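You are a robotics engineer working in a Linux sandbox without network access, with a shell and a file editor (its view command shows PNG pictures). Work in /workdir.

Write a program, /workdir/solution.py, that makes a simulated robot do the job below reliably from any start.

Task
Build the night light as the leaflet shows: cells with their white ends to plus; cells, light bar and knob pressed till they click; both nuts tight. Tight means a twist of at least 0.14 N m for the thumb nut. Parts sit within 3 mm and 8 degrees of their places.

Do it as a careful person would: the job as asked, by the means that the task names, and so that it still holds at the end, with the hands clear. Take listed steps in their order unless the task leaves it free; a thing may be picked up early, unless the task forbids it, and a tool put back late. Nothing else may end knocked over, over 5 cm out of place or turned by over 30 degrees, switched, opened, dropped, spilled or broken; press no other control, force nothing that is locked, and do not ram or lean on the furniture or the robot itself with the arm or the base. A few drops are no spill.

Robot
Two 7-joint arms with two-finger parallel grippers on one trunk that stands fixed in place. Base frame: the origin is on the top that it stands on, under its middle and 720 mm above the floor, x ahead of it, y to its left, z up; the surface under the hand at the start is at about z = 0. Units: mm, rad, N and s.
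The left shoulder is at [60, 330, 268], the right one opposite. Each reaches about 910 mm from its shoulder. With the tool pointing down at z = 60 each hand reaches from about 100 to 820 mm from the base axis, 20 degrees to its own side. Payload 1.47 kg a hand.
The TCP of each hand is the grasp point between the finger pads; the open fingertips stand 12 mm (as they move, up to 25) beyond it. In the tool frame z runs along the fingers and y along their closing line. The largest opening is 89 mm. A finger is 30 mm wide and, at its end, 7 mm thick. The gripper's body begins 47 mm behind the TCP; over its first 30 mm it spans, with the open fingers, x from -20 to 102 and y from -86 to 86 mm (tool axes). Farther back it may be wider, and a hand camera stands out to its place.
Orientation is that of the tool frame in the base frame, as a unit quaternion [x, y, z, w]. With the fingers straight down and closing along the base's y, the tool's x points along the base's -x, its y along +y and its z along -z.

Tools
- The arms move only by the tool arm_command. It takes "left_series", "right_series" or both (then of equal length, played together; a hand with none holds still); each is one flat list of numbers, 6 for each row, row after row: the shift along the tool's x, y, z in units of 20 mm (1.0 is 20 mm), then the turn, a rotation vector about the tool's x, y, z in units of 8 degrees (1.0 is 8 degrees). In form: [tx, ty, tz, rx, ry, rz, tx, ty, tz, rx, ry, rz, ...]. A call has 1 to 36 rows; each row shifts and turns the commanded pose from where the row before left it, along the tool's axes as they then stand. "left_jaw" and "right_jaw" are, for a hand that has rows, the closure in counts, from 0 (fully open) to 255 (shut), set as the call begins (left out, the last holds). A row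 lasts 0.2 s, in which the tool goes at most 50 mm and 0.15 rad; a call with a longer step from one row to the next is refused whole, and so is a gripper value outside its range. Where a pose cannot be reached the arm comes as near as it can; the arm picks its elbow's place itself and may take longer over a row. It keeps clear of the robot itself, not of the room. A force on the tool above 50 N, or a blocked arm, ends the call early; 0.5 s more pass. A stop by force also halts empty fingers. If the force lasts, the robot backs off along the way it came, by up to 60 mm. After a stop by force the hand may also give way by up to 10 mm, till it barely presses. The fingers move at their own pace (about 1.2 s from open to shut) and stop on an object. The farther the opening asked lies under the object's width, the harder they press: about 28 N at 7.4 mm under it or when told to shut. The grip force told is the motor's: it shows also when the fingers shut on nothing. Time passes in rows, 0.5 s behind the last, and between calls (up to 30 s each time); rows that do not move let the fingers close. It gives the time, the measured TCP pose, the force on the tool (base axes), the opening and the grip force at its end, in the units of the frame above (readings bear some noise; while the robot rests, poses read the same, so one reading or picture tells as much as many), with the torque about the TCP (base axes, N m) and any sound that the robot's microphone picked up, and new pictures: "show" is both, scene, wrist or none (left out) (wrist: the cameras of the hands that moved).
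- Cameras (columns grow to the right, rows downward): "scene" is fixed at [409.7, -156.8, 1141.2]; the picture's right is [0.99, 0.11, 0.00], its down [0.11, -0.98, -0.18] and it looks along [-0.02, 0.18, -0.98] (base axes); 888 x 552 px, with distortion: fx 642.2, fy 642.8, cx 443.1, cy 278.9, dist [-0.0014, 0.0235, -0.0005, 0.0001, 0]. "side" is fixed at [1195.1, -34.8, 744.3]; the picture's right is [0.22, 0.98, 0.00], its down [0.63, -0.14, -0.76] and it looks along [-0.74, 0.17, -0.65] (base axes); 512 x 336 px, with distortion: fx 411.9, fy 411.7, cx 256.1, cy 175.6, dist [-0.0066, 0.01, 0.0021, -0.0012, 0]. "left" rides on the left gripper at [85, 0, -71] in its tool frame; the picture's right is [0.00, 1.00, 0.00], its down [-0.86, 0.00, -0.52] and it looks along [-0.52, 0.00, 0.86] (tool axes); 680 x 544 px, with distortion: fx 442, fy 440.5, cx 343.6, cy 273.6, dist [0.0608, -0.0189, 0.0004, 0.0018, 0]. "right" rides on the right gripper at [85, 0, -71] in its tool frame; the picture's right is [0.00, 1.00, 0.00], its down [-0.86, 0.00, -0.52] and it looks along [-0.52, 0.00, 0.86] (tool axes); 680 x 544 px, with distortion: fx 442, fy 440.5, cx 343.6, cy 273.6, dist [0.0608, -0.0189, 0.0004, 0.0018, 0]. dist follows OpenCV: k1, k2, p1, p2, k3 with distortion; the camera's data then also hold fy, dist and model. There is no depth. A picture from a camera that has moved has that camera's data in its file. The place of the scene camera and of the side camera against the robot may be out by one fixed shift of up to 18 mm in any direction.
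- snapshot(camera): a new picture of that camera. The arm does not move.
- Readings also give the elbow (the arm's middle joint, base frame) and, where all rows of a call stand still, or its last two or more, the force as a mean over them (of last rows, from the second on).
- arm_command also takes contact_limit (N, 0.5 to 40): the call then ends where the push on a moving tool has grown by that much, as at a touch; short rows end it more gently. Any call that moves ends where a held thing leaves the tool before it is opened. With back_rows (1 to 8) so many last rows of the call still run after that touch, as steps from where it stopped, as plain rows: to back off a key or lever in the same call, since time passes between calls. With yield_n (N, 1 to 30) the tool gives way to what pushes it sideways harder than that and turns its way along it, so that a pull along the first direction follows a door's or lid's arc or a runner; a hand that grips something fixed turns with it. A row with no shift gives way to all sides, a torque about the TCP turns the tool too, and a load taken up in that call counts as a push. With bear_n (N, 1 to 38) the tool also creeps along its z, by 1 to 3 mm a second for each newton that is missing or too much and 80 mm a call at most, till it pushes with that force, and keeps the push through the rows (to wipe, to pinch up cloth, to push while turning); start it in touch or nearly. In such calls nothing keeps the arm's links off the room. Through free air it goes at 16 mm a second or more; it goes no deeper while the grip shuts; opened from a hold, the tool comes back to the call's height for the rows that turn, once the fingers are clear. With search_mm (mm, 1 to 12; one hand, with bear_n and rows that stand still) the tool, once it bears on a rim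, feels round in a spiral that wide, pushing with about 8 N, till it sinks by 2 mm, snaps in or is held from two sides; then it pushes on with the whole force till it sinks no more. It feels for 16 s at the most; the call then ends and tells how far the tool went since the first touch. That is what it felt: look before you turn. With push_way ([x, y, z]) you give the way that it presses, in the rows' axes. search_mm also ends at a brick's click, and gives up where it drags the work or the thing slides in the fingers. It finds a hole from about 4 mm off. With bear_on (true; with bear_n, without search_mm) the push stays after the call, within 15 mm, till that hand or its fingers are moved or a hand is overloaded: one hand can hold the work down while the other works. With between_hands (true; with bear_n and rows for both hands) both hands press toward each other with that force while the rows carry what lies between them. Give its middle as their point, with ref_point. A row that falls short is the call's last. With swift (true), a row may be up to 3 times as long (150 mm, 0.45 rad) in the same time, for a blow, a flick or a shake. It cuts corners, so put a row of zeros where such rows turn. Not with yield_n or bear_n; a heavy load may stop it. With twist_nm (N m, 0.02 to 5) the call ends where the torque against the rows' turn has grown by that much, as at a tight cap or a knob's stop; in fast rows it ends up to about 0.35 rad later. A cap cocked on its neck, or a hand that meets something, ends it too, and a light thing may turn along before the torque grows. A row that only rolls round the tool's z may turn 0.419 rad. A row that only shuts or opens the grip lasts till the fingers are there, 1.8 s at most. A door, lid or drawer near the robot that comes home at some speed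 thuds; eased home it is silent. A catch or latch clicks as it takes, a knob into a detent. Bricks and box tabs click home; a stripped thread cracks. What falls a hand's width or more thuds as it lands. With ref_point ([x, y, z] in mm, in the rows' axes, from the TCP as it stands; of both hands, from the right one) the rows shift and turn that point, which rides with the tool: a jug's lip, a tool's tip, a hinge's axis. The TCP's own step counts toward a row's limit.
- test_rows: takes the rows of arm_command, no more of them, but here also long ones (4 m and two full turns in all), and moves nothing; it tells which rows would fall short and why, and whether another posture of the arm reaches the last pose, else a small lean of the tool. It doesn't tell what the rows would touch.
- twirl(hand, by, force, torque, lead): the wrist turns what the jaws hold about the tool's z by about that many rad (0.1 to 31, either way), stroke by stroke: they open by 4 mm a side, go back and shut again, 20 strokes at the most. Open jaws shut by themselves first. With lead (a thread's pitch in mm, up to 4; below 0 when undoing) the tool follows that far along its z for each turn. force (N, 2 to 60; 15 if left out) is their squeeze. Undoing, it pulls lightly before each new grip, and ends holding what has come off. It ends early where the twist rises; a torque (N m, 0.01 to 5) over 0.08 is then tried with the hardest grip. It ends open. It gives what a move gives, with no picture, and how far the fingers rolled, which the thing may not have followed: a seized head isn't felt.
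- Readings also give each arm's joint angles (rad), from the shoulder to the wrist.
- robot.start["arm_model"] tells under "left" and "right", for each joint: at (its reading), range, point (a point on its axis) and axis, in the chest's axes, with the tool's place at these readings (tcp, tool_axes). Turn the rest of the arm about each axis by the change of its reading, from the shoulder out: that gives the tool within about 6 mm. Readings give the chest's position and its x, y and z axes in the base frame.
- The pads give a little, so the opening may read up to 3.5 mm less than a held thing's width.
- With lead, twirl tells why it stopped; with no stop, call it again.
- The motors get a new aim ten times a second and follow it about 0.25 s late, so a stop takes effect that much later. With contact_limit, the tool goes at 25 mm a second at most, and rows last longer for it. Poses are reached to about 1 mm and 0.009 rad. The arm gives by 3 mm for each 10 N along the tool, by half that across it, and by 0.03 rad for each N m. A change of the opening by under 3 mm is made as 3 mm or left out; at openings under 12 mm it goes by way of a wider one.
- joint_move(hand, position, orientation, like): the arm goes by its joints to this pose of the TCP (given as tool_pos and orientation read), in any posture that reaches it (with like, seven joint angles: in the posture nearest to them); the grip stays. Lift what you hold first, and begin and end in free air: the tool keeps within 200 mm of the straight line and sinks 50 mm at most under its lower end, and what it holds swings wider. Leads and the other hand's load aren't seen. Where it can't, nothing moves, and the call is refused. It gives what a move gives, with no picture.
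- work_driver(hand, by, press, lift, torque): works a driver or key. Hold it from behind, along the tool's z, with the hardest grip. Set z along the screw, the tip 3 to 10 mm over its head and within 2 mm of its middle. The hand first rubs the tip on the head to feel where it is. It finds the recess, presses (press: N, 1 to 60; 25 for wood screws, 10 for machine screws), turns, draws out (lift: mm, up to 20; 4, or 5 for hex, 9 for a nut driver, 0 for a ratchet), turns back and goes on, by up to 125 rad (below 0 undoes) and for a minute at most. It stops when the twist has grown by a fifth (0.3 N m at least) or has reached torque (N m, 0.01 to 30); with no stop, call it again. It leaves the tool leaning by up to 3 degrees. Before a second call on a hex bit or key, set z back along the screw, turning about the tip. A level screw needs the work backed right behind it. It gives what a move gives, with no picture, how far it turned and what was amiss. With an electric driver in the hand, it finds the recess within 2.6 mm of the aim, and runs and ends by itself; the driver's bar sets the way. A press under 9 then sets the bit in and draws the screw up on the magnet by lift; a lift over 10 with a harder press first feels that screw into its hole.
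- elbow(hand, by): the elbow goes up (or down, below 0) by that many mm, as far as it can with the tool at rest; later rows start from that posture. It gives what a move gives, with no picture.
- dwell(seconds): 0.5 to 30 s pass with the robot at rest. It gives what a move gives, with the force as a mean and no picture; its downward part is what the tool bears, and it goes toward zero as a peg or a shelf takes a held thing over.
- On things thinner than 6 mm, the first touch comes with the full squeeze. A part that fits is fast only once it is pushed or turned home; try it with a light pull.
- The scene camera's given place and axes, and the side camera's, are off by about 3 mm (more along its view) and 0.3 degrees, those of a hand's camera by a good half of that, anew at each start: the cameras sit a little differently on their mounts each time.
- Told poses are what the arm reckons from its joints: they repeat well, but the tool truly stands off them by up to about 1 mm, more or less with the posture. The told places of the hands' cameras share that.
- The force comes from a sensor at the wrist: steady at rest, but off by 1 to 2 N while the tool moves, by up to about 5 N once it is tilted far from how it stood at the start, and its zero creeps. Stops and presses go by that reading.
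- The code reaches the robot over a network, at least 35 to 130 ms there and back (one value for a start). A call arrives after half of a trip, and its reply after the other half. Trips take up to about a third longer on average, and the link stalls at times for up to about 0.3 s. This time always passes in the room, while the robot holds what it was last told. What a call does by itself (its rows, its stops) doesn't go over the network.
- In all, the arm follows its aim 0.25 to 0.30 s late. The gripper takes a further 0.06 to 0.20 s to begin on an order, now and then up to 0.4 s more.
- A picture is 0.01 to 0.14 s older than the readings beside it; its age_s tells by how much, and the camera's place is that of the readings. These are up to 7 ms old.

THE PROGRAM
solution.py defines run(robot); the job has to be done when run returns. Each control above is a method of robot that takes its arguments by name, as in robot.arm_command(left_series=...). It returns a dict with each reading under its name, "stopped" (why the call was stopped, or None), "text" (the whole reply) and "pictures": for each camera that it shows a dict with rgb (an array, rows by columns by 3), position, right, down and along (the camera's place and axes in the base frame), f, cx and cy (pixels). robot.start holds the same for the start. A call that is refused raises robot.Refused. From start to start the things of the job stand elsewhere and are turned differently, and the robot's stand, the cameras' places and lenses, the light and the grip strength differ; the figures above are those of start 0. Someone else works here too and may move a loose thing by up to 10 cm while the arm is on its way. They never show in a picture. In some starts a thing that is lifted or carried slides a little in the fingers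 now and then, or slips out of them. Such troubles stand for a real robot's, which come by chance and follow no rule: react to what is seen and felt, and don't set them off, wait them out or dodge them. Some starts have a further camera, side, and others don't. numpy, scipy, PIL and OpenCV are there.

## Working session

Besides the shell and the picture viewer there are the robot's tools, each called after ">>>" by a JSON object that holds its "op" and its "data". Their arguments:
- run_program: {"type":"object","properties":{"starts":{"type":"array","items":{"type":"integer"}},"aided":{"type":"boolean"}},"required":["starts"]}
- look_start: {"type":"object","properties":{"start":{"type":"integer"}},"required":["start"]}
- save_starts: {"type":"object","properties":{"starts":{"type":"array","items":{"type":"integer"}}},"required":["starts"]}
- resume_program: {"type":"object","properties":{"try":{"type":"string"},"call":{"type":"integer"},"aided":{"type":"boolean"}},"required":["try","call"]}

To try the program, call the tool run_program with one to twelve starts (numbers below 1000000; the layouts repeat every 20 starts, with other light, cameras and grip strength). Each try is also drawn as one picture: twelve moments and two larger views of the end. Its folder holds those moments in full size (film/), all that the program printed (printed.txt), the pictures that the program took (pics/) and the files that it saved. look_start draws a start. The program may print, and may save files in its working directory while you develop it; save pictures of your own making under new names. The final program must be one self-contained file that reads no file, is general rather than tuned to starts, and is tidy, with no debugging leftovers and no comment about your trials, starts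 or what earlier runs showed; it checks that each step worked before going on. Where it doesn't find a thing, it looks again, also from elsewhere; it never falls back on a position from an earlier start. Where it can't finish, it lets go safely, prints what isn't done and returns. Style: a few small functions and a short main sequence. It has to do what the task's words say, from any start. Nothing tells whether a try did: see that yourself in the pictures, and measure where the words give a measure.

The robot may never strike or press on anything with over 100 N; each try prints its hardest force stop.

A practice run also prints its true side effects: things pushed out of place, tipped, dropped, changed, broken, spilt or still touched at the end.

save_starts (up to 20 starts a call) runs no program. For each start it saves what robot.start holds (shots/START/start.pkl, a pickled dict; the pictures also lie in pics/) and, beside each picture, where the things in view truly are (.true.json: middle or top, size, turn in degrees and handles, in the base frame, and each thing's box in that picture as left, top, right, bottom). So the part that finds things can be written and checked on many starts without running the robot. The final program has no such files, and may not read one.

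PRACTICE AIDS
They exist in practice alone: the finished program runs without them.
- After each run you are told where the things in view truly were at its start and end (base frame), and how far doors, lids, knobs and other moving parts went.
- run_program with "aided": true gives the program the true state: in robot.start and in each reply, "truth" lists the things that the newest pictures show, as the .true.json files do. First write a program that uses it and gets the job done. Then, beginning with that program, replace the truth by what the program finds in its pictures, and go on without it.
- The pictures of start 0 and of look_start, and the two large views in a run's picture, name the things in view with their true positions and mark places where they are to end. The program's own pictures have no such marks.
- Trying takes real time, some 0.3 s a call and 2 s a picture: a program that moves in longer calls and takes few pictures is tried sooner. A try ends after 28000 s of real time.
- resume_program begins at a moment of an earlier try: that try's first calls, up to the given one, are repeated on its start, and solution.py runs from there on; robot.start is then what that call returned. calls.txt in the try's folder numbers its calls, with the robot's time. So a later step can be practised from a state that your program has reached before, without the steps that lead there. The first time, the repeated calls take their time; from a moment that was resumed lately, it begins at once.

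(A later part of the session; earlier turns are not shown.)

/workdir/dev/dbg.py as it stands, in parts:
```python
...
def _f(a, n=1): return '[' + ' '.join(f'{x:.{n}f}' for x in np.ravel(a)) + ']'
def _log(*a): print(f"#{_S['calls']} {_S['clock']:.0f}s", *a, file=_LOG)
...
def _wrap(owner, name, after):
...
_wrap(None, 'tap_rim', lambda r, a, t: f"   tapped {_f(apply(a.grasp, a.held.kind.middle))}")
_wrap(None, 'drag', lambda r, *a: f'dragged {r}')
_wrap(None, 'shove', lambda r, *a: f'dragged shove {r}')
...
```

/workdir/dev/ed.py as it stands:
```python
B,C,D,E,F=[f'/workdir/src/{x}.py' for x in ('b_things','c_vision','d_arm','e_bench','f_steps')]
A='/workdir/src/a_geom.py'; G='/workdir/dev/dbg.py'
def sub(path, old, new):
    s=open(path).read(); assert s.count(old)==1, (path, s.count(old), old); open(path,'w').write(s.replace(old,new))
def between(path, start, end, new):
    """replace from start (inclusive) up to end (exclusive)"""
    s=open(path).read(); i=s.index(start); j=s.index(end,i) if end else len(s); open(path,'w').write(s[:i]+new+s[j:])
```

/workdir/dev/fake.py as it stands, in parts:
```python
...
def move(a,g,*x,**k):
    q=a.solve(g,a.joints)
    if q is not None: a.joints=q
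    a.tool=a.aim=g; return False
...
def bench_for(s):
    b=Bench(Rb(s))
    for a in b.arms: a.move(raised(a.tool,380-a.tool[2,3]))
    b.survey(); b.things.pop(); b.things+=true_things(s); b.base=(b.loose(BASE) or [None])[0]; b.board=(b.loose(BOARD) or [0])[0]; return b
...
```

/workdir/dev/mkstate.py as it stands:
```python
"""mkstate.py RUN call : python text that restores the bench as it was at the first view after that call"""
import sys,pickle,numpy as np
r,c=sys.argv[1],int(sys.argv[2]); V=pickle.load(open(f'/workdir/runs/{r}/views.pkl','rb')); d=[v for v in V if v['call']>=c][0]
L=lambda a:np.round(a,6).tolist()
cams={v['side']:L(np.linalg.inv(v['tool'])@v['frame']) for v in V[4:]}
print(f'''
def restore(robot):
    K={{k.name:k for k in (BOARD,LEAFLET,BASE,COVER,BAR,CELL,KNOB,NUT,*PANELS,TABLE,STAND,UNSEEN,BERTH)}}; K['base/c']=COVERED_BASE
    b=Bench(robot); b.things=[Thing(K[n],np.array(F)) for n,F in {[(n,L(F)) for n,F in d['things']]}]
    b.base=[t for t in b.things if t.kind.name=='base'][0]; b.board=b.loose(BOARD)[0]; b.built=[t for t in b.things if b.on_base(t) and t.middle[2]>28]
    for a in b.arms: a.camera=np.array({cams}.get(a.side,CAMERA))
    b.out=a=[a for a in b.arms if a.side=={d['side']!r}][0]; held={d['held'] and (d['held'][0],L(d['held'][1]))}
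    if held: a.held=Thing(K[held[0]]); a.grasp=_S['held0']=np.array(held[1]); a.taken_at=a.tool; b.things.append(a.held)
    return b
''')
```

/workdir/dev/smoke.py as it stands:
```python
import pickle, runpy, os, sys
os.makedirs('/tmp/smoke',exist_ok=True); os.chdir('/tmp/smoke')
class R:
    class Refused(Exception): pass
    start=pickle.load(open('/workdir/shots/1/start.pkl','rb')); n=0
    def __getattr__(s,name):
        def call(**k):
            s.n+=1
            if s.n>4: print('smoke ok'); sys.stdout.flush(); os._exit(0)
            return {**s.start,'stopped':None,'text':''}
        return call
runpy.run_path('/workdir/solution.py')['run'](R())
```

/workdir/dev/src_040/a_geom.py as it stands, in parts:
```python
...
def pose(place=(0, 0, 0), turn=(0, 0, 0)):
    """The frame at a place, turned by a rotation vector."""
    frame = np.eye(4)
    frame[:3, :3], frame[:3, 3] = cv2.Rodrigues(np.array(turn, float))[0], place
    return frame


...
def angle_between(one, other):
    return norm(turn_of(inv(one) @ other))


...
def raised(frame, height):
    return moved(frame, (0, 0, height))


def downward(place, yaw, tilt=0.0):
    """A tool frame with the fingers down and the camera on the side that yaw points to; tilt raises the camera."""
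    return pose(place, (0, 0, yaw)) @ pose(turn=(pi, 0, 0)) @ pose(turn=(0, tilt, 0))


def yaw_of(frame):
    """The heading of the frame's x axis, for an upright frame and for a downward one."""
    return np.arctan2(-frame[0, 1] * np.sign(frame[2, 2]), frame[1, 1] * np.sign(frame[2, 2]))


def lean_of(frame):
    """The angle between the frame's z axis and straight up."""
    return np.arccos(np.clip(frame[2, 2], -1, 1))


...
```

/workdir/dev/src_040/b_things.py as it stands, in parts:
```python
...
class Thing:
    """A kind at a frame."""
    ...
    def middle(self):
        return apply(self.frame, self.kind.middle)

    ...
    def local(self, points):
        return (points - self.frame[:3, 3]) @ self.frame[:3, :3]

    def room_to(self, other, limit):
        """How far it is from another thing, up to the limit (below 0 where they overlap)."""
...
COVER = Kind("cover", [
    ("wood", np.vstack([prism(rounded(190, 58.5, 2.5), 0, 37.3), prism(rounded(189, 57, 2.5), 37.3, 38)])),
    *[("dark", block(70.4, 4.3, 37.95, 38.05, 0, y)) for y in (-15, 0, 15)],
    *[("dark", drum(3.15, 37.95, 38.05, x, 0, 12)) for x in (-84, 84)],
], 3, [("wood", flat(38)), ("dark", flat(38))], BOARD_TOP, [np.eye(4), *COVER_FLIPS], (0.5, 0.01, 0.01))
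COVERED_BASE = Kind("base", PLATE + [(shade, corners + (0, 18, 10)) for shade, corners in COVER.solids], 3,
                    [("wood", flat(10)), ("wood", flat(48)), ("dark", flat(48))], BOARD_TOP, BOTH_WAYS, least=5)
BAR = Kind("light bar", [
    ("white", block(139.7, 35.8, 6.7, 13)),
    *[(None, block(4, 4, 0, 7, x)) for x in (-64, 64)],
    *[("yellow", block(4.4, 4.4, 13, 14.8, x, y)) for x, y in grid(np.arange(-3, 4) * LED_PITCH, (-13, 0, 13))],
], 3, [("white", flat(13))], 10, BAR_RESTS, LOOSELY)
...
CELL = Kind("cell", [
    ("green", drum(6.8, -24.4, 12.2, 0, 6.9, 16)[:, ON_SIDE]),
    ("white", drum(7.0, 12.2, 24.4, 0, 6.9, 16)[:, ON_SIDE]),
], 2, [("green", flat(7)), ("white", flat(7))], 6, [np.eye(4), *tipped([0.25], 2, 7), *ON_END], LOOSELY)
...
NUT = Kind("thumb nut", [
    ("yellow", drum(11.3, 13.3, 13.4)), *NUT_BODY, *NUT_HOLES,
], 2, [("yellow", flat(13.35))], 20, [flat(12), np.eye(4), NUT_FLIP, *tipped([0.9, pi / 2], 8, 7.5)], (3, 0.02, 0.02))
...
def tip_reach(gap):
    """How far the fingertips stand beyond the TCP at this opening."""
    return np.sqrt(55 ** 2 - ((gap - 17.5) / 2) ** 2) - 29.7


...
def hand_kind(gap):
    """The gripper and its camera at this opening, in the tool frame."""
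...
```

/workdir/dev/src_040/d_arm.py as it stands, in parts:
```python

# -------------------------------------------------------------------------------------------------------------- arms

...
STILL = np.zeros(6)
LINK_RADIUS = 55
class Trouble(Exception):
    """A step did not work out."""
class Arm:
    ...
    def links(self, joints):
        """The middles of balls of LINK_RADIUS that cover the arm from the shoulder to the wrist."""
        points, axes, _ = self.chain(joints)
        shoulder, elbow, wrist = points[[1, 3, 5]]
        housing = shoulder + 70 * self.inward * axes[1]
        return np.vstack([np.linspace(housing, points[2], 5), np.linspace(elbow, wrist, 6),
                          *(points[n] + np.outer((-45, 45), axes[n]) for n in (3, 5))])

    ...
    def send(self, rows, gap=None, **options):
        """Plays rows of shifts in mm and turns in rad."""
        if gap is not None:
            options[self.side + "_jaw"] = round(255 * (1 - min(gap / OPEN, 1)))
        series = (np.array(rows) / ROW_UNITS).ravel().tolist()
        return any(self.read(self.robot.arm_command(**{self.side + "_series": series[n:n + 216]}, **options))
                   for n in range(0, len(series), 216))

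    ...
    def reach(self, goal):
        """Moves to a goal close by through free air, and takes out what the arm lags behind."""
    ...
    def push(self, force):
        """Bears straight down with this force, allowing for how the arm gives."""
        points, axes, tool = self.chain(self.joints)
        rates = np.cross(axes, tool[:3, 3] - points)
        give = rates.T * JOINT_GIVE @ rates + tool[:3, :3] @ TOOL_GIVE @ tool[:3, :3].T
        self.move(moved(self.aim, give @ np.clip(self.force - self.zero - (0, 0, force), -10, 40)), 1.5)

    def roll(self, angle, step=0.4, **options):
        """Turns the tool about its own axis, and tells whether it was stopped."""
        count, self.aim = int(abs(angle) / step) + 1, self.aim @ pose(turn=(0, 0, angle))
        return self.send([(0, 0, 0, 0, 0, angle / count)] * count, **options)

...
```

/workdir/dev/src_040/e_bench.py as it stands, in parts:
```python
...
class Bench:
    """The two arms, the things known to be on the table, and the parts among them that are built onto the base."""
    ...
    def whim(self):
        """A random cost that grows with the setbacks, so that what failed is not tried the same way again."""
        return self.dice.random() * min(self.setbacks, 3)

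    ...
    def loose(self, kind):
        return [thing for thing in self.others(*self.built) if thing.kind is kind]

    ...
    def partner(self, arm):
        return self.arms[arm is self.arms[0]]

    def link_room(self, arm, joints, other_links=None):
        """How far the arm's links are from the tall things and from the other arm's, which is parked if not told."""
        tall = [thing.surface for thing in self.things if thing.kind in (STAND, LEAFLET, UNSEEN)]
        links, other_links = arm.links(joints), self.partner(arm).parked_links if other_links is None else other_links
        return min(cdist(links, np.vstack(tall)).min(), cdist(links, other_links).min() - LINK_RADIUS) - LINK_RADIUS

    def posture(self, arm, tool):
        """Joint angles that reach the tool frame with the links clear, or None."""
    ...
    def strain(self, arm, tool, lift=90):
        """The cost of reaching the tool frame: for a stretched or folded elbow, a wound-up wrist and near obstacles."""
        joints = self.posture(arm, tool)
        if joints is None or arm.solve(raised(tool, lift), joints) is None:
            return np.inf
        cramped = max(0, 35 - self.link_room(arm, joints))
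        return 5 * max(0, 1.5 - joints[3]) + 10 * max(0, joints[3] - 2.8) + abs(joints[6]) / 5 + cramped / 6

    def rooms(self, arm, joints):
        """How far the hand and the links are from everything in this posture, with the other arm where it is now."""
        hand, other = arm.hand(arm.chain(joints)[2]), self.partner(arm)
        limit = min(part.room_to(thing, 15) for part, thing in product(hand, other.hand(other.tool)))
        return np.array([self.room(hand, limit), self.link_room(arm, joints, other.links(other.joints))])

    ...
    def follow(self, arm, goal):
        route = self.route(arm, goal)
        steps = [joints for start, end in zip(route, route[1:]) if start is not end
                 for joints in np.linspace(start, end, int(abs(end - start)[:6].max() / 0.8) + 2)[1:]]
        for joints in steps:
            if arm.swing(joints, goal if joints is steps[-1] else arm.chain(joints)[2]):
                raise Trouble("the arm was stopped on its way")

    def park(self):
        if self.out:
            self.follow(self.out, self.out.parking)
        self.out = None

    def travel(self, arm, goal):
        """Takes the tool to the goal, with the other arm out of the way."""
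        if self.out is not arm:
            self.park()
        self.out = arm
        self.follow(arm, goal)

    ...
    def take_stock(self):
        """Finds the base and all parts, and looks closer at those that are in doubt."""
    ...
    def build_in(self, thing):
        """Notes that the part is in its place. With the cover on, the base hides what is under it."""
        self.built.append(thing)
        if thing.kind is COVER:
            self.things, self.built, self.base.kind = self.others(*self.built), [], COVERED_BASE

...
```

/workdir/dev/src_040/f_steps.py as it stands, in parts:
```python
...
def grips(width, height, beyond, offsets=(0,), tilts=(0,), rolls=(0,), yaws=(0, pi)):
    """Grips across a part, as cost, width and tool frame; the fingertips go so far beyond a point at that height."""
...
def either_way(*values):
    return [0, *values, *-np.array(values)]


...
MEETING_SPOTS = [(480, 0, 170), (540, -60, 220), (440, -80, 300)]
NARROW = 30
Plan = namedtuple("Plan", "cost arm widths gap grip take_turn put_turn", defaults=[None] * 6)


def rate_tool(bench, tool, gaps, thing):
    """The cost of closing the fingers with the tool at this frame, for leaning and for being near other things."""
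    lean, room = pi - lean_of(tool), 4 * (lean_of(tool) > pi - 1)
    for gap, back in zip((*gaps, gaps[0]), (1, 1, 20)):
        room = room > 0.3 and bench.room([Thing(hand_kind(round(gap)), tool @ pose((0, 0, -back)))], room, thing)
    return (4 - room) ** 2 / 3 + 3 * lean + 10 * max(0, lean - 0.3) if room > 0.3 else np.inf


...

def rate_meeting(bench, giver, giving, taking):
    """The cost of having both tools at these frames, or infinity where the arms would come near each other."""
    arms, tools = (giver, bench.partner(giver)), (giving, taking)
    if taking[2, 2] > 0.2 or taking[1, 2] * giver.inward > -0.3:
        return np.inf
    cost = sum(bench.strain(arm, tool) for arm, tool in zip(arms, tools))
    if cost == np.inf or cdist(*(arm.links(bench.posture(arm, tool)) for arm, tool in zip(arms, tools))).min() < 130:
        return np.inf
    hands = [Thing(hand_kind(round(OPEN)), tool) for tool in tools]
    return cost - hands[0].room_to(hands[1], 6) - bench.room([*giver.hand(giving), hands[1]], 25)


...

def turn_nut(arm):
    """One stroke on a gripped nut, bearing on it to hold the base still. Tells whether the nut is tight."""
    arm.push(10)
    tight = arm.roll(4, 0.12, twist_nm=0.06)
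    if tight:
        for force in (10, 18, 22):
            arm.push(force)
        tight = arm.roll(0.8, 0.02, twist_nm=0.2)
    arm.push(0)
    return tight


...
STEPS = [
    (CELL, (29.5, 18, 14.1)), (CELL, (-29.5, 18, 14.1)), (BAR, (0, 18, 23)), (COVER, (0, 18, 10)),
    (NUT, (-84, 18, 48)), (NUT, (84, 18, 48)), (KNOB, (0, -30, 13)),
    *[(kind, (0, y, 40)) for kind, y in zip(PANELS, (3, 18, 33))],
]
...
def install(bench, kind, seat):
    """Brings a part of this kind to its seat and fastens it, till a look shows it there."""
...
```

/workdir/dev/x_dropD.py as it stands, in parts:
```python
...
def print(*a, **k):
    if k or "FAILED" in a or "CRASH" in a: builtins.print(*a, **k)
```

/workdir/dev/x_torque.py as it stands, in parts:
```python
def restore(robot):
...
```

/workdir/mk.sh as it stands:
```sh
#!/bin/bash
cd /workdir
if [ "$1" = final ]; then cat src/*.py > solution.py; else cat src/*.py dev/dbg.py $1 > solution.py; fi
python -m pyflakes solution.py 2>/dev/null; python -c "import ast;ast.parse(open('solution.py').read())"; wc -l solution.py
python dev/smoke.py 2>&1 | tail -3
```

```bash
cd /workdir && PYTHONPATH=dev python - <<'EOF'
from ed import *
sub(F, '''def rate_meeting(bench, giver, giving, taking):
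''', '''def links_apart(bench, arms, tools):
    """How far the two arms' links are from each other with their tools at these frames."""
    return cdist(*(arm.links(bench.posture(arm, tool)) for arm, tool in zip(arms, tools))).min() - 2 * LINK_RADIUS


def rate_meeting(bench, giver, giving, taking):
''')
sub(F, "    if cost == np.inf or cdist(*(arm.links(bench.posture(arm, tool)) for arm, tool in zip(arms, tools))).min() < 130:\n",
       "    if cost == np.inf or links_apart(bench, arms, tools) < 20:\n")
sub(F, "NARROW = 30\n", "NARROW = 30\nSTROKE, TIGHT = 2.6, 0.14\n")
between(F, "def turn_nut(arm):", "# -------------------------------------------------------------------------------------------------------------" , '''def rate_teamwork(bench, holder, holding, start):
    """The cost of holding the cover with that tool frame while the other hand makes strokes from the start frame."""
    turner, hand = bench.partner(holder), Thing(hand_kind(75), holding)
    cost = bench.strain(holder, holding) + bench.strain(turner, start)
    if cost == np.inf or turner.inward * bench.posture(turner, start)[6] + STROKE > 2.7:
        return np.inf
    room = min(links_apart(bench, (holder, turner), (holding, start)), 40)
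    for angle in np.linspace(0, STROKE, 7):
        room = hand.room_to(Thing(hand_kind(32), start @ pose(turn=(0, 0, angle))), room)
    return cost - room / 3 if room > 12 else np.inf


def plan_tightening(bench, nut):
    """The hand that holds the cover's far end, its tool frame, and the one in which the other hand begins a stroke."""
    base, options = bench.base, []
    far_end = base.frame @ pose((-70 * np.sign(base.local(nut.middle)[0]), 18, 10))
    place = (*nut.middle[:2], base.frame[2, 3] + 54 + tip_reach(22))
    starts = [downward(place, yaw) for yaw in np.arange(12) * pi / 6]
    starts = [(rate_tool(bench, start, (32, 22), nut), start) for start in starts]
    for _, _, grip in grips(59, 30, 10, tilts=either_way(0.3, 0.6)):
        holding = far_end @ grip
        own_cost = rate_tool(bench, holding, (75, 59), base) + bench.whim()
        options += [(own_cost + cost + rate_teamwork(bench, holder, holding, start), holder, holding, start)
                    for holder, (cost, start) in product(bench.arms, starts) if own_cost + cost < np.inf]
    cost, *plan = min(options, key=first, default=[np.inf])
    if cost == np.inf:
        raise Trouble("the hands have no room to tighten the nut")
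    return plan


def wring(arm, zero):
    """Turns the seated nut on in short steps till it is well past tight. Returns the twist that was read twice."""
    twists = [0]
    for _ in range(9):
        arm.roll(0.1)
        twists = sorted([*twists, arm.moment[2] - zero])
        if twists[-2] > 1.7 * TIGHT:
            break
    return twists[-2]


def screw_down(arm, start):
    """Turns the nut stroke by stroke, with the fingertips clear of the cover, and tells whether it came tight."""
    seated = False
    for _ in range(24):
        arm.reach(start)
        zero = arm.moment[2]
        arm.grip(0)
        if abs(arm.gap - 21.5) > 2:
            raise Trouble("the nut was not caught")
        if seated and wring(arm, zero) > 1.2 * TIGHT:
            return True
        arm.push(6 * (not seated))
        seated = not seated and arm.roll(STROKE, 0.15, twist_nm=TIGHT)
        arm.grip(32)
        arm.roll(-angle_between(start, arm.aim))
    return False


def tighten(bench, nut):
    """Screws the nut down while the other hand keeps the loose base from turning. Tells whether it came tight."""
    holder, holding, start = plan_tightening(bench, nut)
    turner, backed = bench.partner(holder), holding @ pose((0, 0, -45))
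    holder.grip(75)
    bench.travel(holder, backed)
    try:
        holder.reach(holding)
        holder.grip(0)
        if abs(holder.gap - 58) > 3:
            raise Trouble("the cover was not caught")
        turner.grip(32)
        bench.follow(turner, raised(start, 45))
        return screw_down(turner, start)
    finally:
        turner.grip(32)
        turner.move(raised(turner.aim, max(0, start[2, 3] + 45 - turner.aim[2, 3])))
        holder.grip(75)
        holder.move(backed)
        bench.follow(turner, turner.parking)


''')
sub(G, "_wrap(None, 'drag',", """_wrap(None, 'plan_tightening', lambda r, b, n: f"plan tighten holder {r[0].side} z {_f(r[1][:3,2],2)} x {_f(r[1][:3,0],2)} start yaw {yaw_of(r[2]):.2f} cost {rate_teamwork(b, *r):.1f} links {links_apart(b, (r[0], b.partner(r[0])), r[1:]):.0f}")
_wrap(None, 'wring', lambda r, a, z: f"WRING {r:.2f} zero {z} grip {a.reply[a.side + '_grasp_force']} z {a.tool[2,3]:.1f}")
_wrap(None, 'drag',""")
EOF
cat > dev/e5.py <<'E'
"""dry run of the nut planner on the true layouts"""
import os
os.environ['OMP_NUM_THREADS']=os.environ['OPENBLAS_NUM_THREADS']='1'
from fake import *
for s in map(int,sys.argv[1:]):
    b=bench_for(s); b.park()
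    if not b.base: continue
    for k in (COVER,BAR,CELL): b.things=[t for t in b.things if t.kind is not k]
    b.base.kind=COVERED_BASE; out=[]
    for u in (-84,84):
        t0=time.time(); nut=b.loose(NUT)[0]; nut.frame=b.base.frame@pose((u,18,52.7)); b.travel(b.arms[0 if u<0 else 1],downward(nut.middle+(0,0,150),0))
        try:
            h,H,S=plan_tightening(b,nut); t=b.partner(h); dt=time.time()-t0
            h.gap=75; b.travel(h,H@pose((0,0,-45))); h.move(H); h.gap=58; t.gap=32; b.follow(t,raised(S,45)); t.move(S)
            j7=t.joints[6]*t.inward; room=b.rooms(t,t.joints); sw=min(Thing(hand_kind(58),H).room_to(Thing(hand_kind(32),S@pose(turn=(0,0,a))),60) for a in np.linspace(0,STROKE,14))
            lf=b.link_room(h,h.joints)
            t.move(raised(S,45)); h.gap=75; h.move(H@pose((0,0,-45))); b.follow(t,t.parking)
            out.append(f"hold {h.side[0]} lean {np.degrees(pi-lean_of(H)):.0f} cam {'in ' if H[:3,0]@(nut.middle-H[:3,3])>0 else 'out'} j7 {j7:.1f} links {room[1]:.0f}/{lf:.0f} hands {sw:.0f} cost {rate_teamwork(b,h,H,S):.0f} {dt:.0f}s")
        except Trouble as e: out.append(f'**{e}**')
        nut.frame=b.base.frame@pose((u,18,48)); b.build_in(nut)
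    print(s,b.base.middle[:2].round(),' || '.join(out),flush=True)
E
./mk.sh; nproc; cd dev; for g in "1 2 3 4 5" "6 7 8 9 10" "11 12 13 14 15" "16 17 18 19"; do python e5.py $g > /tmp/e5_${g%% *}.txt 2>&1 & done; wait; cat /tmp/e5_*.txt
```

```text
1837 solution.py
smoke ok
2
1 [520. 100.] hold l lean 17 cam out j7 -0.4 links 45/45 hands 22 cost -7 4s || hold r lean 17 cam out j7 -2.4 links 40/45 hands 41 cost -12 5s
2 [438. -14.] hold l lean 17 cam out j7 -1.4 links 45/39 hands 19 cost -6 4s || hold r lean 17 cam in  j7 -2.1 links 45/45 hands 10 cost -4 4s
3 [438. -14.] hold l lean 17 cam out j7 -1.4 links 45/45 hands 19 cost -6 4s || hold r lean 17 cam in  j7 -2.1 links 41/45 hands 10 cost -4 4s
4 [438. -14.] hold l lean 17 cam out j7 -1.4 links 45/41 hands 19 cost -6 4s || hold r lean 17 cam in  j7 -2.1 links 45/45 hands 10 cost -4 4s
5 [520.   0.] hold l lean 17 cam out j7 -0.0 links 45/45 hands 41 cost -13 4s || hold r lean 17 cam out j7 -2.6 links 45/45 hands 41 cost -12 4s
11 [520. 100.] hold l lean 17 cam out j7 -0.4 links 45/45 hands 22 cost -7 5s || hold r lean 17 cam out j7 -2.4 links 42/45 hands 41 cost -12 5s
12 [520. 100.] hold l lean 17 cam out j7 -0.4 links 45/45 hands 22 cost -7 4s || hold r lean 17 cam out j7 -2.4 links 45/45 hands 41 cost -12 5s
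13 [438. -14.] hold l lean 17 cam out j7 -1.4 links 45/45 hands 19 cost -6 4s || hold r lean 17 cam in  j7 -2.1 links 45/45 hands 10 cost -4 4s
14 [438. -14.] hold l lean 17 cam out j7 -1.4 links 45/45 hands 19 cost -6 4s || hold r lean 17 cam in  j7 -2.1 links 45/45 hands 10 cost -4 4s
15 [438. -14.] hold l lean 17 cam out j7 -1.4 links 45/45 hands 19 cost -6 3s || hold r lean 17 cam in  j7 -2.1 links 45/45 hands 10 cost -4 3s
16 [474.  21.] hold l lean 17 cam out j7 -1.4 links 45/41 hands 19 cost -6 4s || hold r lean 34 cam out j7 0.0 links 45/45 hands 40 cost -13 4s
17 [438. -14.] hold l lean 17 cam out j7 -1.4 links 45/45 hands 19 cost -6 4s || hold r lean 17 cam in  j7 -2.1 links 39/45 hands 10 cost -4 4s
18 [520. 100.] hold l lean 17 cam out j7 -0.4 links 45/36 hands 22 cost -7 5s || hold r lean 17 cam out j7 -2.3 links 45/45 hands 41 cost -12 7s
19 [520. 100.] hold l lean 17 cam out j7 -0.4 links 45/45 hands 22 cost -7 4s || hold r lean 17 cam out j7 -2.4 links 45/45 hands 41 cost -12 5s
6 [520. 100.] hold l lean 17 cam out j7 -0.4 links 45/44 hands 22 cost -7 4s || hold r lean 17 cam out j7 -2.4 links 45/45 hands 41 cost -12 4s
7 [520.   0.] hold l lean 17 cam out j7 -0.0 links 38/45 hands 41 cost -13 5s || hold r lean 17 cam out j7 -2.6 links 45/45 hands 41 cost -13 6s
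8 [520. 100.] hold l lean 17 cam out j7 -0.4 links 45/41 hands 22 cost -7 5s || hold r lean 17 cam out j7 -2.3 links 45/45 hands 41 cost -12 5s
9 [520.   0.] hold l lean 17 cam out j7 -0.0 links 45/45 hands 41 cost -13 4s || hold r lean 17 cam out j7 -2.6 links 45/45 hands 41 cost -12 6s
10 [474.  21.] hold l lean 17 cam out j7 -1.4 links 45/40 hands 19 cost -6 4s || hold r lean 34 cam out j7 0.0 links 44/44 hands 40 cost -13 2s
```

```bash
cd /workdir && PYTHONPATH=dev python - <<'EOF'
from ed import *
sub(F, "    for angle in np.linspace(0, STROKE, 7):\n", "    for angle in np.linspace(0, STROKE, 10):\n")
sub(F, "    return cost - room / 3 if room > 12 else np.inf\n", "    return cost - room / 2 if room > 10 else np.inf\n")
sub('/workdir/dev/e5.py', "hands {sw:.0f}", "hands {sw:.0f} things {b.room([Thing(hand_kind(75),H)],30,b.base):.0f} q7 {h.joints[6]:.1f}")
EOF
./mk.sh; cd dev; for g in "1 2 3 5 6" "8 10 16 17 18"; do python e5.py $g > /tmp/e6_${g%% *}.txt 2>&1 & done; wait; cat /tmp/e6_*.txt
```

```text
1837 solution.py
smoke ok
1 [520. 100.] hold l lean 17 cam out j7 -0.4 links 45/45 hands 22 things 7 q7 1.4 cost -11 2s || hold r lean 17 cam out j7 -2.4 links 40/45 hands 41 things 23 q7 1.9 cost -19 2s
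2 [438. -14.] hold l lean 17 cam out j7 -0.3 links 45/39 hands 19 things 7 q7 1.0 cost -9 2s || hold r lean 17 cam in  j7 -2.1 links 45/45 hands 10 things 23 q7 -0.1 cost -5 2s
3 [438. -14.] hold l lean 17 cam out j7 -0.3 links 45/45 hands 19 things 7 q7 0.9 cost -9 2s || hold r lean 17 cam in  j7 -2.1 links 41/45 hands 10 things 23 q7 -0.1 cost -5 2s
5 [520.   0.] hold l lean 17 cam out j7 -0.0 links 45/45 hands 41 things 7 q7 1.7 cost -20 2s || hold r lean 17 cam out j7 -2.6 links 45/45 hands 41 things 23 q7 1.7 cost -19 3s
6 [520. 100.] hold l lean 17 cam out j7 -0.4 links 45/44 hands 22 things 7 q7 1.4 cost -11 2s || hold r lean 17 cam out j7 -2.4 links 45/45 hands 41 things 23 q7 1.9 cost -19 2s
8 [520. 100.] hold l lean 17 cam out j7 -0.4 links 45/41 hands 22 things 7 q7 1.4 cost -11 2s || hold r lean 17 cam out j7 -2.3 links 45/45 hands 41 things 23 q7 1.9 cost -19 2s
10 [474.  21.] hold l lean 17 cam out j7 -0.3 links 45/40 hands 19 things 7 q7 1.0 cost -9 2s || hold r lean 34 cam out j7 0.0 links 44/44 hands 40 things 15 q7 -2.9 cost -19 2s
16 [474.  21.] hold l lean 17 cam out j7 -0.3 links 45/41 hands 19 things 7 q7 1.0 cost -9 2s || hold r lean 34 cam out j7 0.0 links 45/45 hands 40 things 15 q7 -2.9 cost -19 2s
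17 [438. -14.] hold l lean 17 cam out j7 -0.3 links 45/45 hands 19 things 7 q7 0.9 cost -9 2s || hold r lean 17 cam in  j7 -2.1 links 39/45 hands 10 things 23 q7 -0.1 cost -5 2s
18 [520. 100.] hold l lean 17 cam out j7 -0.4 links 45/36 hands 22 things 7 q7 1.4 cost -11 2s || hold r lean 17 cam out j7 -2.3 links 45/45 hands 41 things 23 q7 1.9 cost -19 3s
```

```bash
cd /workdir/dev && cat > e6.py <<'E'
from fake import *
s=int(sys.argv[1]); u=int(sys.argv[2]); b=bench_for(s); b.park()
for k in (COVER,BAR,CELL): b.things=[t for t in b.things if t.kind is not k]
b.base.kind=COVERED_BASE; nut=b.loose(NUT)[0]; nut.frame=b.base.frame@pose((u,18,52.7)); base=b.base
place=(*nut.middle[:2],base.frame[2,3]+54+tip_reach(22)); starts=[downward(place,y) for y in np.arange(12)*pi/6]
for off in (70,80):
  for _,_,g in grips(59,30,10,tilts=either_way(0.3,0.6,0.8)):
    H=base.frame@pose((-off*np.sign(u),18,10))@g; own=rate_tool(b,H,(75,59),base)
    for h in b.arms:
        c=[rate_teamwork(b,h,H,S) for S in starts]
        lean=np.degrees(np.arcsin(H[:3,2]@base.frame[:3,0]))*np.sign(u)
        if lean>-1 and h.inward*u>0: print(off,h.side,f"lean away {lean:.0f} cam {'in ' if H[:3,0]@(nut.middle-H[:3,3])>0 else 'out'} own {own:.1f} strain {b.strain(h,H):.1f}",np.round(c,0))
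E
python e6.py 3 84; python e6.py 3 -84
```

```text
70 right lean away -0 cam in  own 0.0 strain 0.0 [inf inf inf inf inf inf inf inf inf inf inf inf]
70 right lean away 17 cam in  own 0.9 strain 0.0 [inf inf inf -5. -5. inf inf inf inf inf inf inf]
70 right lean away 34 cam in  own 4.8 strain inf [inf inf inf inf inf inf inf inf inf inf inf inf]
70 right lean away 46 cam in  own 7.4 strain 1.2 [ -8.  -8. -19. -18. -18.  inf  inf  inf  inf  inf  inf  -8.]
70 right lean away 0 cam out own 0.0 strain inf [inf inf inf inf inf inf inf inf inf inf inf inf]
70 right lean away 17 cam out own 0.9 strain inf [inf inf inf inf inf inf inf inf inf inf inf inf]
70 right lean away 34 cam out own 4.8 strain inf [inf inf inf inf inf inf inf inf inf inf inf inf]
70 right lean away 46 cam out own inf strain inf [inf inf inf inf inf inf inf inf inf inf inf inf]
80 right lean away -0 cam in  own 0.0 strain 0.0 [inf inf inf inf inf inf inf inf inf inf inf inf]
80 right lean away 17 cam in  own 0.9 strain 0.0 [inf inf -8. -9. -7. inf inf inf inf inf inf inf]
80 right lean away 34 cam in  own 4.8 strain inf [inf inf inf inf inf inf inf inf inf inf inf inf]
80 right lean away 46 cam in  own 7.4 strain 1.5 [-11. -11. -18. -18. -18.  inf  inf  inf  inf  inf  inf -11.]
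80 right lean away 0 cam out own 0.0 strain inf [inf inf inf inf inf inf inf inf inf inf inf inf]
80 right lean away 17 cam out own 0.9 strain inf [inf inf inf inf inf inf inf inf inf inf inf inf]
80 right lean away 34 cam out own 4.8 strain inf [inf inf inf inf inf inf inf inf inf inf inf inf]
80 right lean away 46 cam out own 7.4 strain 1.8 [-18. -18. -18. -18. -18.  inf  inf  inf  inf  inf  inf -18.]
70 left lean away 0 cam out own 0.0 strain 0.3 [inf inf inf inf inf inf inf inf inf inf inf inf]
70 left lean away 17 cam out own 0.9 strain 0.2 [inf inf -9. -9. -9. -9. -9. inf inf inf inf inf]
70 left lean away 34 cam out own inf strain 0.1 [ inf  inf -20. -20. -20. -19. -19.  inf  inf  inf  inf  inf]
70 left lean away 46 cam out own inf strain 1.2 [ inf  inf -19. -19. -19. -18. -18.  inf  inf  inf  inf  inf]
70 left lean away -0 cam in  own 0.0 strain 0.4 [inf inf inf inf inf inf inf inf inf inf inf inf]
70 left lean away 17 cam in  own 0.9 strain 0.4 [inf inf inf inf inf inf inf inf inf inf inf inf]
70 left lean away 34 cam in  own 4.8 strain 0.5 [inf inf inf inf inf inf inf inf inf inf inf inf]
70 left lean away 46 cam in  own 8.2 strain 1.6 [inf inf -7. -7. -7. -7. -7. inf inf inf inf inf]
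80 left lean away 0 cam out own 0.0 strain 0.3 [inf inf inf inf inf inf inf inf inf inf inf inf]
80 left lean away 17 cam out own inf strain 0.2 [ inf  inf -13. -13. -13. -13. -13.  inf  inf  inf  inf  inf]
80 left lean away 34 cam out own inf strain 0.1 [ inf  inf -20. -20. -20. -19. -19.  inf  inf  inf  inf  inf]
80 left lean away 46 cam out own inf strain 1.5 [ inf  inf -18. -18. -18. -18. -18.  inf  inf  inf  inf  inf]
80 left lean away -0 cam in  own 0.0 strain 0.4 [inf inf inf inf inf inf inf inf inf inf inf inf]
80 left lean away 17 cam in  own 0.9 strain 0.5 [inf inf inf inf inf inf inf inf inf inf inf inf]
80 left lean away 34 cam in  own 4.8 strain 0.5 [inf inf inf inf inf inf inf inf inf inf inf inf]
80 left lean away 46 cam in  own inf strain 2.0 [ inf  inf -11. -10. -10. -10. -10.  inf  inf  inf  inf  inf]
```

```bash
cd /workdir && PYTHONPATH=dev python - <<'EOF'
from ed import *
sub(F, "NARROW = 30\nSTROKE, TIGHT = 2.6, 0.14\n", "NARROW, TIGHT = 30, 0.14\n")
between(F, "def rate_teamwork(", "def wring(", '''def reachable(bench, tools, gaps, thing):
    """The cost, the arm and the tool frame for all ways of taking up one of these frames."""
    rated = [(rate_tool(bench, tool, gaps, thing) + bench.whim(), tool) for tool in tools]
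    ways = [(cost + bench.strain(arm, tool), arm, tool) for cost, tool in rated if cost < np.inf for arm in bench.arms]
    return [way for way in ways if way[0] < np.inf]


def plan_tightening(bench, nut):
    """The hand that holds the cover's far end, its tool frame, and where the other's strokes begin, and how long."""
    base, options = bench.base, []
    far_side, height = -np.sign(base.local(nut.middle)[0]), base.frame[2, 3] + 54 + tip_reach(22)
    holdings = [base.frame @ pose((far_side * offset, 18, 10)) @ grip
                for offset, (_, _, grip) in product((60, 70, 80), grips(59, 30, 10, tilts=either_way(0.3, 0.55, 0.8)))]
    starts = [downward((*nut.middle[:2], height), yaw) for yaw in np.arange(12) * pi / 6]
    for hold, turn in product(reachable(bench, holdings, (75, 59), base), reachable(bench, starts, (32, 22), nut)):
        costs, (holder, turner), (holding, start) = zip(hold, turn)
        if holder is turner or far_side * (holding[:3, 2] @ base.frame[:3, 0]) > 0.1:
            continue
        room, hand = min(links_apart(bench, (holder, turner), (holding, start)), 40), Thing(hand_kind(75), holding)
        for stroke in np.arange(0, min(2.7 - turner.inward * bench.posture(turner, start)[6], 2.8), 0.3):
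            room = room > 12 and hand.room_to(Thing(hand_kind(32), start @ pose(turn=(0, 0, stroke))), room)
            if room > 12 and stroke > 1:
                options.append((sum(costs) - room / 2 + 30 / stroke, holder, holding, start, stroke))
    if not options:
        raise Trouble("the hands have no room to tighten the nut")
    return min(options, key=first)[1:]


''')
sub(F, "def screw_down(arm, start):", "def screw_down(arm, start, stroke):")
sub(F, "    for _ in range(24):\n        arm.reach(start)", "    for _ in range(int(60 / stroke)):\n        arm.reach(start)")
sub(F, "arm.roll(STROKE, 0.15, twist_nm=TIGHT)", "arm.roll(stroke, 0.15, twist_nm=TIGHT)")
sub(F, "    holder, holding, start = plan_tightening(bench, nut)", "    holder, holding, start, stroke = plan_tightening(bench, nut)")
sub(F, "        return screw_down(turner, start)", "        return screw_down(turner, start, stroke)")
sub(G, "cost {rate_teamwork(b, *r):.1f} links {links_apart(b, (r[0], b.partner(r[0])), r[1:]):.0f}", "stroke {r[3]:.1f} links {links_apart(b, (r[0], b.partner(r[0])), r[1:3]):.0f}")
sub('/workdir/dev/e5.py', "h,H,S=plan", "h,H,S,STROKE=plan")
sub('/workdir/dev/e5.py', "cost {rate_teamwork(b,h,H,S):.0f}", "stroke {STROKE:.1f} u {b.base.local(H[:3,3])[0]:.0f}")
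EOF
./mk.sh; cd dev; for g in "1 2 3 5 6" "8 10 16 17 18"; do python e5.py $g > /tmp/e6_${g%% *}.txt 2>&1 & done; wait; cat /tmp/e6_*.txt
```

```text
1834 solution.py
smoke ok
1 [520. 100.] hold l lean 17 cam out j7 0.1 links 45/45 hands 40 things 7 q7 1.4 stroke 2.4 u 73 2s || hold r lean 17 cam out j7 -2.4 links 40/45 hands 48 things 23 q7 1.8 stroke 2.7 u -83 4s
2 [438. -14.] hold l lean 17 cam out j7 0.7 links 45/39 hands 35 things 7 q7 1.0 stroke 1.8 u 73 2s || hold r lean 32 cam out j7 -0.0 links 45/45 hands 44 things 19 q7 -2.8 stroke 2.7 u -86 2s
3 [438. -14.] hold l lean 17 cam out j7 0.7 links 45/45 hands 35 things 7 q7 0.9 stroke 1.8 u 73 2s || hold r lean 32 cam out j7 -0.0 links 41/45 hands 44 things 19 q7 -2.8 stroke 2.7 u -86 2s
5 [520.   0.] hold l lean 17 cam out j7 -0.0 links 45/45 hands 40 things 7 q7 1.7 stroke 2.7 u 73 2s || hold r lean 17 cam out j7 -2.6 links 45/45 hands 48 things 23 q7 1.6 stroke 2.7 u -83 4s
6 [520. 100.] hold l lean 17 cam out j7 0.1 links 45/44 hands 40 things 7 q7 1.4 stroke 2.4 u 73 2s || hold r lean 17 cam out j7 -2.4 links 45/45 hands 48 things 23 q7 1.8 stroke 2.7 u -83 3s
8 [520. 100.] hold l lean 17 cam out j7 0.1 links 45/41 hands 40 things 7 q7 1.4 stroke 2.4 u 73 2s || hold r lean 17 cam out j7 -2.3 links 45/45 hands 48 things 23 q7 1.8 stroke 2.7 u -83 4s
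10 [474.  21.] hold l lean 17 cam out j7 0.7 links 45/40 hands 35 things 7 q7 1.0 stroke 1.8 u 73 2s || hold r lean 46 cam in  j7 -2.0 links 44/45 hands 50 things 19 q7 0.0 stroke 2.7 u -88 2s
16 [474.  21.] hold l lean 17 cam out j7 0.7 links 45/41 hands 35 things 7 q7 1.0 stroke 1.8 u 73 2s || hold r lean 46 cam in  j7 -2.0 links 45/45 hands 50 things 19 q7 0.0 stroke 2.7 u -88 2s
17 [438. -14.] hold l lean 17 cam out j7 0.7 links 45/45 hands 35 things 7 q7 0.9 stroke 1.8 u 73 2s || hold r lean 32 cam out j7 -0.0 links 39/45 hands 44 things 19 q7 -2.8 stroke 2.7 u -86 2s
18 [520. 100.] hold l lean 17 cam out j7 0.1 links 45/36 hands 40 things 7 q7 1.4 stroke 2.4 u 73 2s || hold r lean 17 cam out j7 -2.3 links 45/45 hands 48 things 23 q7 1.8 stroke 2.7 u -83 4s
```

```bash
cd /workdir && python dev/mkstate.py 040_start251 360 > dev/x_torque.py && cat >> dev/x_torque.py <<'E'

def _truth(a, tag):
    a.send([STILL], show="wrist")
    T = a.reply.get('truth', [])
    n = [t for t in T if 'thumb nut' in t['name'] and norm(np.array(t['centre'][:2]) - a.tool[:2, 3]) < 20]
    _log('TRUE', tag, f"toolyaw {np.degrees(yaw_of(a.tool)):.1f}", 'nut', [t['yaw'] for t in n])
_wring = wring
def wring(a, z):
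    _truth(a, 'before'); r = _wring(a, z); _truth(a, 'after'); return r

def _run(robot):
    b = restore(robot)
    b.board_frame = b.board.frame
    b.built = [t for t in b.built if t.kind is not NUT]
    a, l = b.arms
    a.move(raised(a.tool, 50))
    for kind, place in STEPS[4:6]: install(b, kind, pose(place))
    b.park()
E
./mk.sh dev/x_torque.py
```

```text
1862 solution.py
smoke ok
```

>>> {"op": "resume_program", "data": {"try": "040_start251", "call": 371, "aided": true}}

```text
start 251: the program ran to its end; ended at 1140 s after 220 calls; force stops 0; side effects: none; picture: runs/044_start251/film.png
truly, at the start (base frame, mm): slotted cover middle [385.0, 100.0, 29.0], turned 90.0 degrees; forest panel middle [580.0, 305.0, 38.0], turned 90.0 degrees; mountain panel middle [495.0, 305.0, 52.0], turned 90.0 degrees; sun panel middle [408.0, 305.0, 68.0], turned 90.0 degrees; battery cell middle [488.0, -215.0, 7.0], turned 176.0 degrees; battery cell middle [573.0, -111.0, 17.0], turned -116.0 degrees; light bar middle [638.0, -187.0, 12.0], turned -178.0 degrees; thumb nut middle [440.0, -145.0, 29.0], turned 90.0 degrees; thumb nut middle [440.0, -80.0, 29.0], turned 90.0 degrees; dimmer knob middle [378.0, -215.0, 8.0], turned -162.0 degrees; night light base middle [520.0, 100.0, 39.0], turned 90.0 degrees; night light kit board middle [490.0, 100.0, 14.0], turned 90.0 degrees; night light leaflet middle [195.0, 58.0, 133.0], turned 91.0 degrees
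truly, at the end (base frame, mm): slotted cover middle [499.0, 100.0, 39.0], turned 89.0 degrees; forest panel middle [580.0, 305.0, 38.0], turned 90.0 degrees; mountain panel middle [495.0, 305.0, 52.0], turned 90.0 degrees; sun panel middle [410.0, 305.0, 68.0], turned 90.0 degrees; light bar middle [500.0, 100.0, 40.0], turned 89.0 degrees; thumb nut middle [498.0, 16.0, 65.0], turned 95.0 degrees; thumb nut middle [501.0, 184.0, 65.0], turned 83.0 degrees; dimmer knob middle [378.0, -215.0, 8.0], turned -162.0 degrees
```

```bash
cd /workdir && grep -v "   go\|  refit\|  held" runs/044_start251/log.txt | cut -c1-170 | awk 'NR<45 || /WRING|TRUE|TROUBLE|DONE|plan|>>|END|roll 0.10/'
```

```text
#6 784s seat? thumb nut 0.2 miss [0.4 0.1 0.2]
#6 784s plan tighten holder left z [-0.00 -0.30 -0.96] x [0.02 0.96 -0.30] start yaw 0.52 stroke 2.4 links 76
#12 797s    reach err [-0.3 -0.1 0.1] l [500.1 173.1 59.9] gap 74.8 F [0.0 0.0 0.0] Mz 0.04
#18 809s    reach err [-0.2 0.3 0.1] r [498.0 16.3 88.5] gap 31.6 F [0.0 0.0 0.0] Mz 0.01
#20 812s    push 6 r [498.0 16.2 88.4] gap 22.1 F [-0.9 0.1 5.0] Mz 0.0
#21 816s     >> stopped in row 17 (right hand): the torque grew by the amount asked; the commanded pose is now the measured one
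#21 816s    roll 2.40 True yaw -1.75 j1 1.0 j7 2.27 links 45 r [498.3 15.8 87.4] gap 20.7 F [-0.3 0.4 0.1] Mz -0.02
#23 819s    roll -2.28 False yaw 0.54 j1 0.6 j7 0.15 links 45 r [498.7 16.3 87.7] gap 32.3 F [-0.3 0.0 -0.2] Mz 0.02
#24 820s    reach err [0.4 -0.2 0.1] r [498.6 15.8 88.5] gap 32.3 F [0.0 0.0 0.0] Mz 0.02
#26 822s TRUE before toolyaw 30.4 nut [115.0]
#27 823s    roll 0.10 False yaw 0.44 j1 0.6 j7 0.24 links 45 r [498.5 15.9 88.3] gap 22.1 F [-0.3 0.3 0.0] Mz 0.21
#28 824s    roll 0.10 False yaw 0.33 j1 0.6 j7 0.34 links 45 r [498.4 16.0 88.3] gap 22.1 F [0.2 0.6 0.1] Mz 0.25
#29 824s    roll 0.10 False yaw 0.23 j1 0.7 j7 0.43 links 45 r [498.5 15.9 88.3] gap 22.1 F [0.3 0.2 -0.1] Mz 0.18
#30 825s    roll 0.10 False yaw 0.13 j1 0.7 j7 0.52 links 45 r [498.5 15.9 88.3] gap 21.8 F [0.2 0.3 0.0] Mz 0.14
#31 826s    roll 0.10 False yaw 0.03 j1 0.7 j7 0.62 links 45 r [498.6 15.9 88.3] gap 21.1 F [0.1 0.0 0.1] Mz 0.06
#32 827s    roll 0.10 False yaw -0.06 j1 0.7 j7 0.71 links 45 r [498.5 15.8 88.3] gap 20.7 F [0.3 0.0 0.0] Mz 0.23
#33 828s    roll 0.10 False yaw -0.16 j1 0.7 j7 0.80 links 45 r [498.5 15.8 88.3] gap 21.1 F [0.2 -0.2 0.1] Mz 0.25
#34 828s    roll 0.10 False yaw -0.26 j1 0.7 j7 0.89 links 45 r [498.4 15.7 88.3] gap 21.1 F [0.0 -0.3 0.0] Mz 0.33
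#35 829s    roll 0.10 False yaw -0.36 j1 0.8 j7 0.99 links 45 r [498.4 15.6 88.3] gap 21.8 F [0.5 -0.3 0.1] Mz 0.27
#35 829s WRING 0.25 zero 0.02 grip 27.8 z 88.3
#36 830s TRUE after toolyaw -21.0 nut [95.0]
#47 847s seat? thumb nut -0.8 miss [0.7 0.0 -0.8]
#47 847s === DONE thumb nut (4 cpu)
#52 856s seat? thumb nut inf miss [-60.5 -264.8 -36.8]
#52 856s plan thumb nut direct 0.0 left gap 35 grip [0.0 0.0 30.3] z [0.00 -0.00 -1.00] tool z [0.00 -0.00 -1.00]
#52 856s plan thumb nut passing inf 
#56 863s    reach err [0.0 -0.1 0.2] l [440.1 -80.2 68.1] gap 34.7 F [0.0 0.0 0.0] Mz 0.01
#57 865s    touch False l [440.6 -80.1 51.5] gap 34.7 F [0.3 -0.1 -0.1] Mz 0.0
#58 867s picked thumb nut last look 0.71 [440.2 -80.2 28.6] yaw -52.2 lean 0.3 in tool [-0.2 0.0 23.0] gap 21.1 F [0.4 0.0 0.0]
#66 878s    reach err [0.2 -0.3 0.3] l [501.3 183.9 104.8] gap 21.1 F [0.0 0.0 0.0] Mz 0.01
#67 880s     >> stopped in row 9 (left hand): the force on the tool changed by as much as was asked; the commanded pose now lies on the row's line, as far along as the to
#67 880s    touch True l [501.5 183.6 92.1] gap 21.1 F [0.3 0.5 0.6] Mz 0.01
#69 884s released
#74 891s seat? thumb nut 4.0 miss [0.5 -0.1 4.0]
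#74 891s plan tighten holder right z [0.01 0.30 -0.96] x [-0.02 -0.96 -0.30] start yaw 2.09 stroke 2.7 links 91
#81 907s    reach err [0.1 0.4 0.1] r [497.4 17.0 61.4] gap 74.8 F [0.0 0.0 0.0] Mz 0.03
#86 917s    reach err [-0.0 0.0 0.2] l [501.3 183.9 90.0] gap 32.0 F [0.0 0.0 0.0] Mz 0.0
#88 920s    push 6 l [501.2 183.8 89.8] gap 21.8 F [-0.1 -0.6 4.9] Mz 0.02
#89 924s    roll 2.70 False yaw -0.60 j1 0.1 j7 -0.23 links 25 l [501.3 184.0 89.2] gap 21.1 F [-0.9 -1.0 5.5] Mz 0.0
#91 928s    roll -2.70 False yaw 2.10 j1 0.3 j7 2.41 links 45 l [500.0 184.2 86.5] gap 32.3 F [0.1 -0.3 0.0] Mz -0.01
#95 932s    reach err [0.6 1.0 -0.3] l [501.9 184.9 89.5] gap 32.3 F [0.0 0.0 0.0] Mz -0.01
#97 935s    push 6 l [501.4 183.8 89.5] gap 21.1 F [-1.0 0.1 5.8] Mz -0.03
#98 939s    roll 2.70 False yaw -0.60 j1 0.1 j7 -0.23 links 27 l [501.2 184.1 89.0] gap 21.1 F [-0.9 0.6 6.0] Mz 0.02
#100 942s    roll -2.70 False yaw 2.10 j1 0.4 j7 2.41 links 45 l [500.4 184.3 86.1] gap 32.0 F [0.0 0.0 0.1] Mz -0.01
#193 1106s     >> stopped in row 4 (left hand): the torque grew by the amount asked; the commanded pose is now the measured one
#198 1112s TRUE before toolyaw 120.3 nut [102.0]
#199 1112s    roll 0.10 False yaw 2.00 j1 0.4 j7 2.29 links 45 l [501.7 184.3 90.0] gap 22.1 F [-0.6 -0.2 0.0] Mz 0.13
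#200 1113s    roll 0.10 False yaw 1.89 j1 0.4 j7 2.19 links 45 l [501.9 183.5 90.2] gap 21.8 F [-0.2 -0.6 0.1] Mz 0.02
#201 1114s    roll 0.10 False yaw 1.80 j1 0.4 j7 2.10 links 45 l [501.8 183.7 90.2] gap 21.1 F [-0.2 -0.2 -0.1] Mz 0.1
#202 1115s    roll 0.10 False yaw 1.70 j1 0.4 j7 2.00 links 45 l [501.8 183.9 90.2] gap 20.7 F [-0.5 -0.3 0.1] Mz 0.2
#203 1116s    roll 0.10 False yaw 1.60 j1 0.4 j7 1.91 links 45 l [501.8 184.0 90.2] gap 21.1 F [0.2 -0.1 -0.1] Mz 0.18
#204 1116s    roll 0.10 False yaw 1.51 j1 0.4 j7 1.82 links 45 l [501.7 183.9 90.2] gap 21.1 F [1.8 0.5 0.0] Mz 0.24
#205 1117s    roll 0.10 False yaw 1.41 j1 0.3 j7 1.72 links 45 l [501.6 184.0 90.2] gap 21.1 F [0.3 -0.4 0.2] Mz 0.29
#205 1117s WRING 0.24 zero 0.0 grip 28.0 z 90.2
#206 1118s TRUE after toolyaw 80.3 nut [83.0]
#217 1134s === DONE thumb nut (8 cpu)
#220 1140s END real 1743 cpu 13
```

```bash
cd /workdir
cat > dev/x_nuts.py <<'E'

def _truth(a, tag):
    m = a.moment[2]
    a.send([STILL], show="wrist")
    T = a.reply.get('truth', [])
    n = [t for t in T if 'thumb nut' in t['name'] and norm(np.array(t['centre'][:2]) - a.tool[:2, 3]) < 20]
    _log('TRUE', tag, f"toolyaw {np.degrees(yaw_of(a.tool)):.1f} gap {a.gap} Mz {m}", 'nut', [t['yaw'] for t in n])
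_wring = wring
def wring(a, z):
    _truth(a, 'before'); r = _wring(a, z); _truth(a, 'after'); return r
def _check(a, start, stroke):
    a.reach(start); _truth(a, 'check0'); a.grip(0)
    for n in range(6):
        a.roll(0.09); _truth(a, 'check')
    return True

def _run(robot):
    b = Bench(robot)
    b.take_stock()
    for kind, place in STEPS[3:6]: install(b, kind, pose(place))
    globals()['screw_down'] = _check
    for nut in b.built: tighten(b, nut)
    b.park()
E
./mk.sh dev/x_nuts.py
```

```text
1857 solution.py
smoke ok
```

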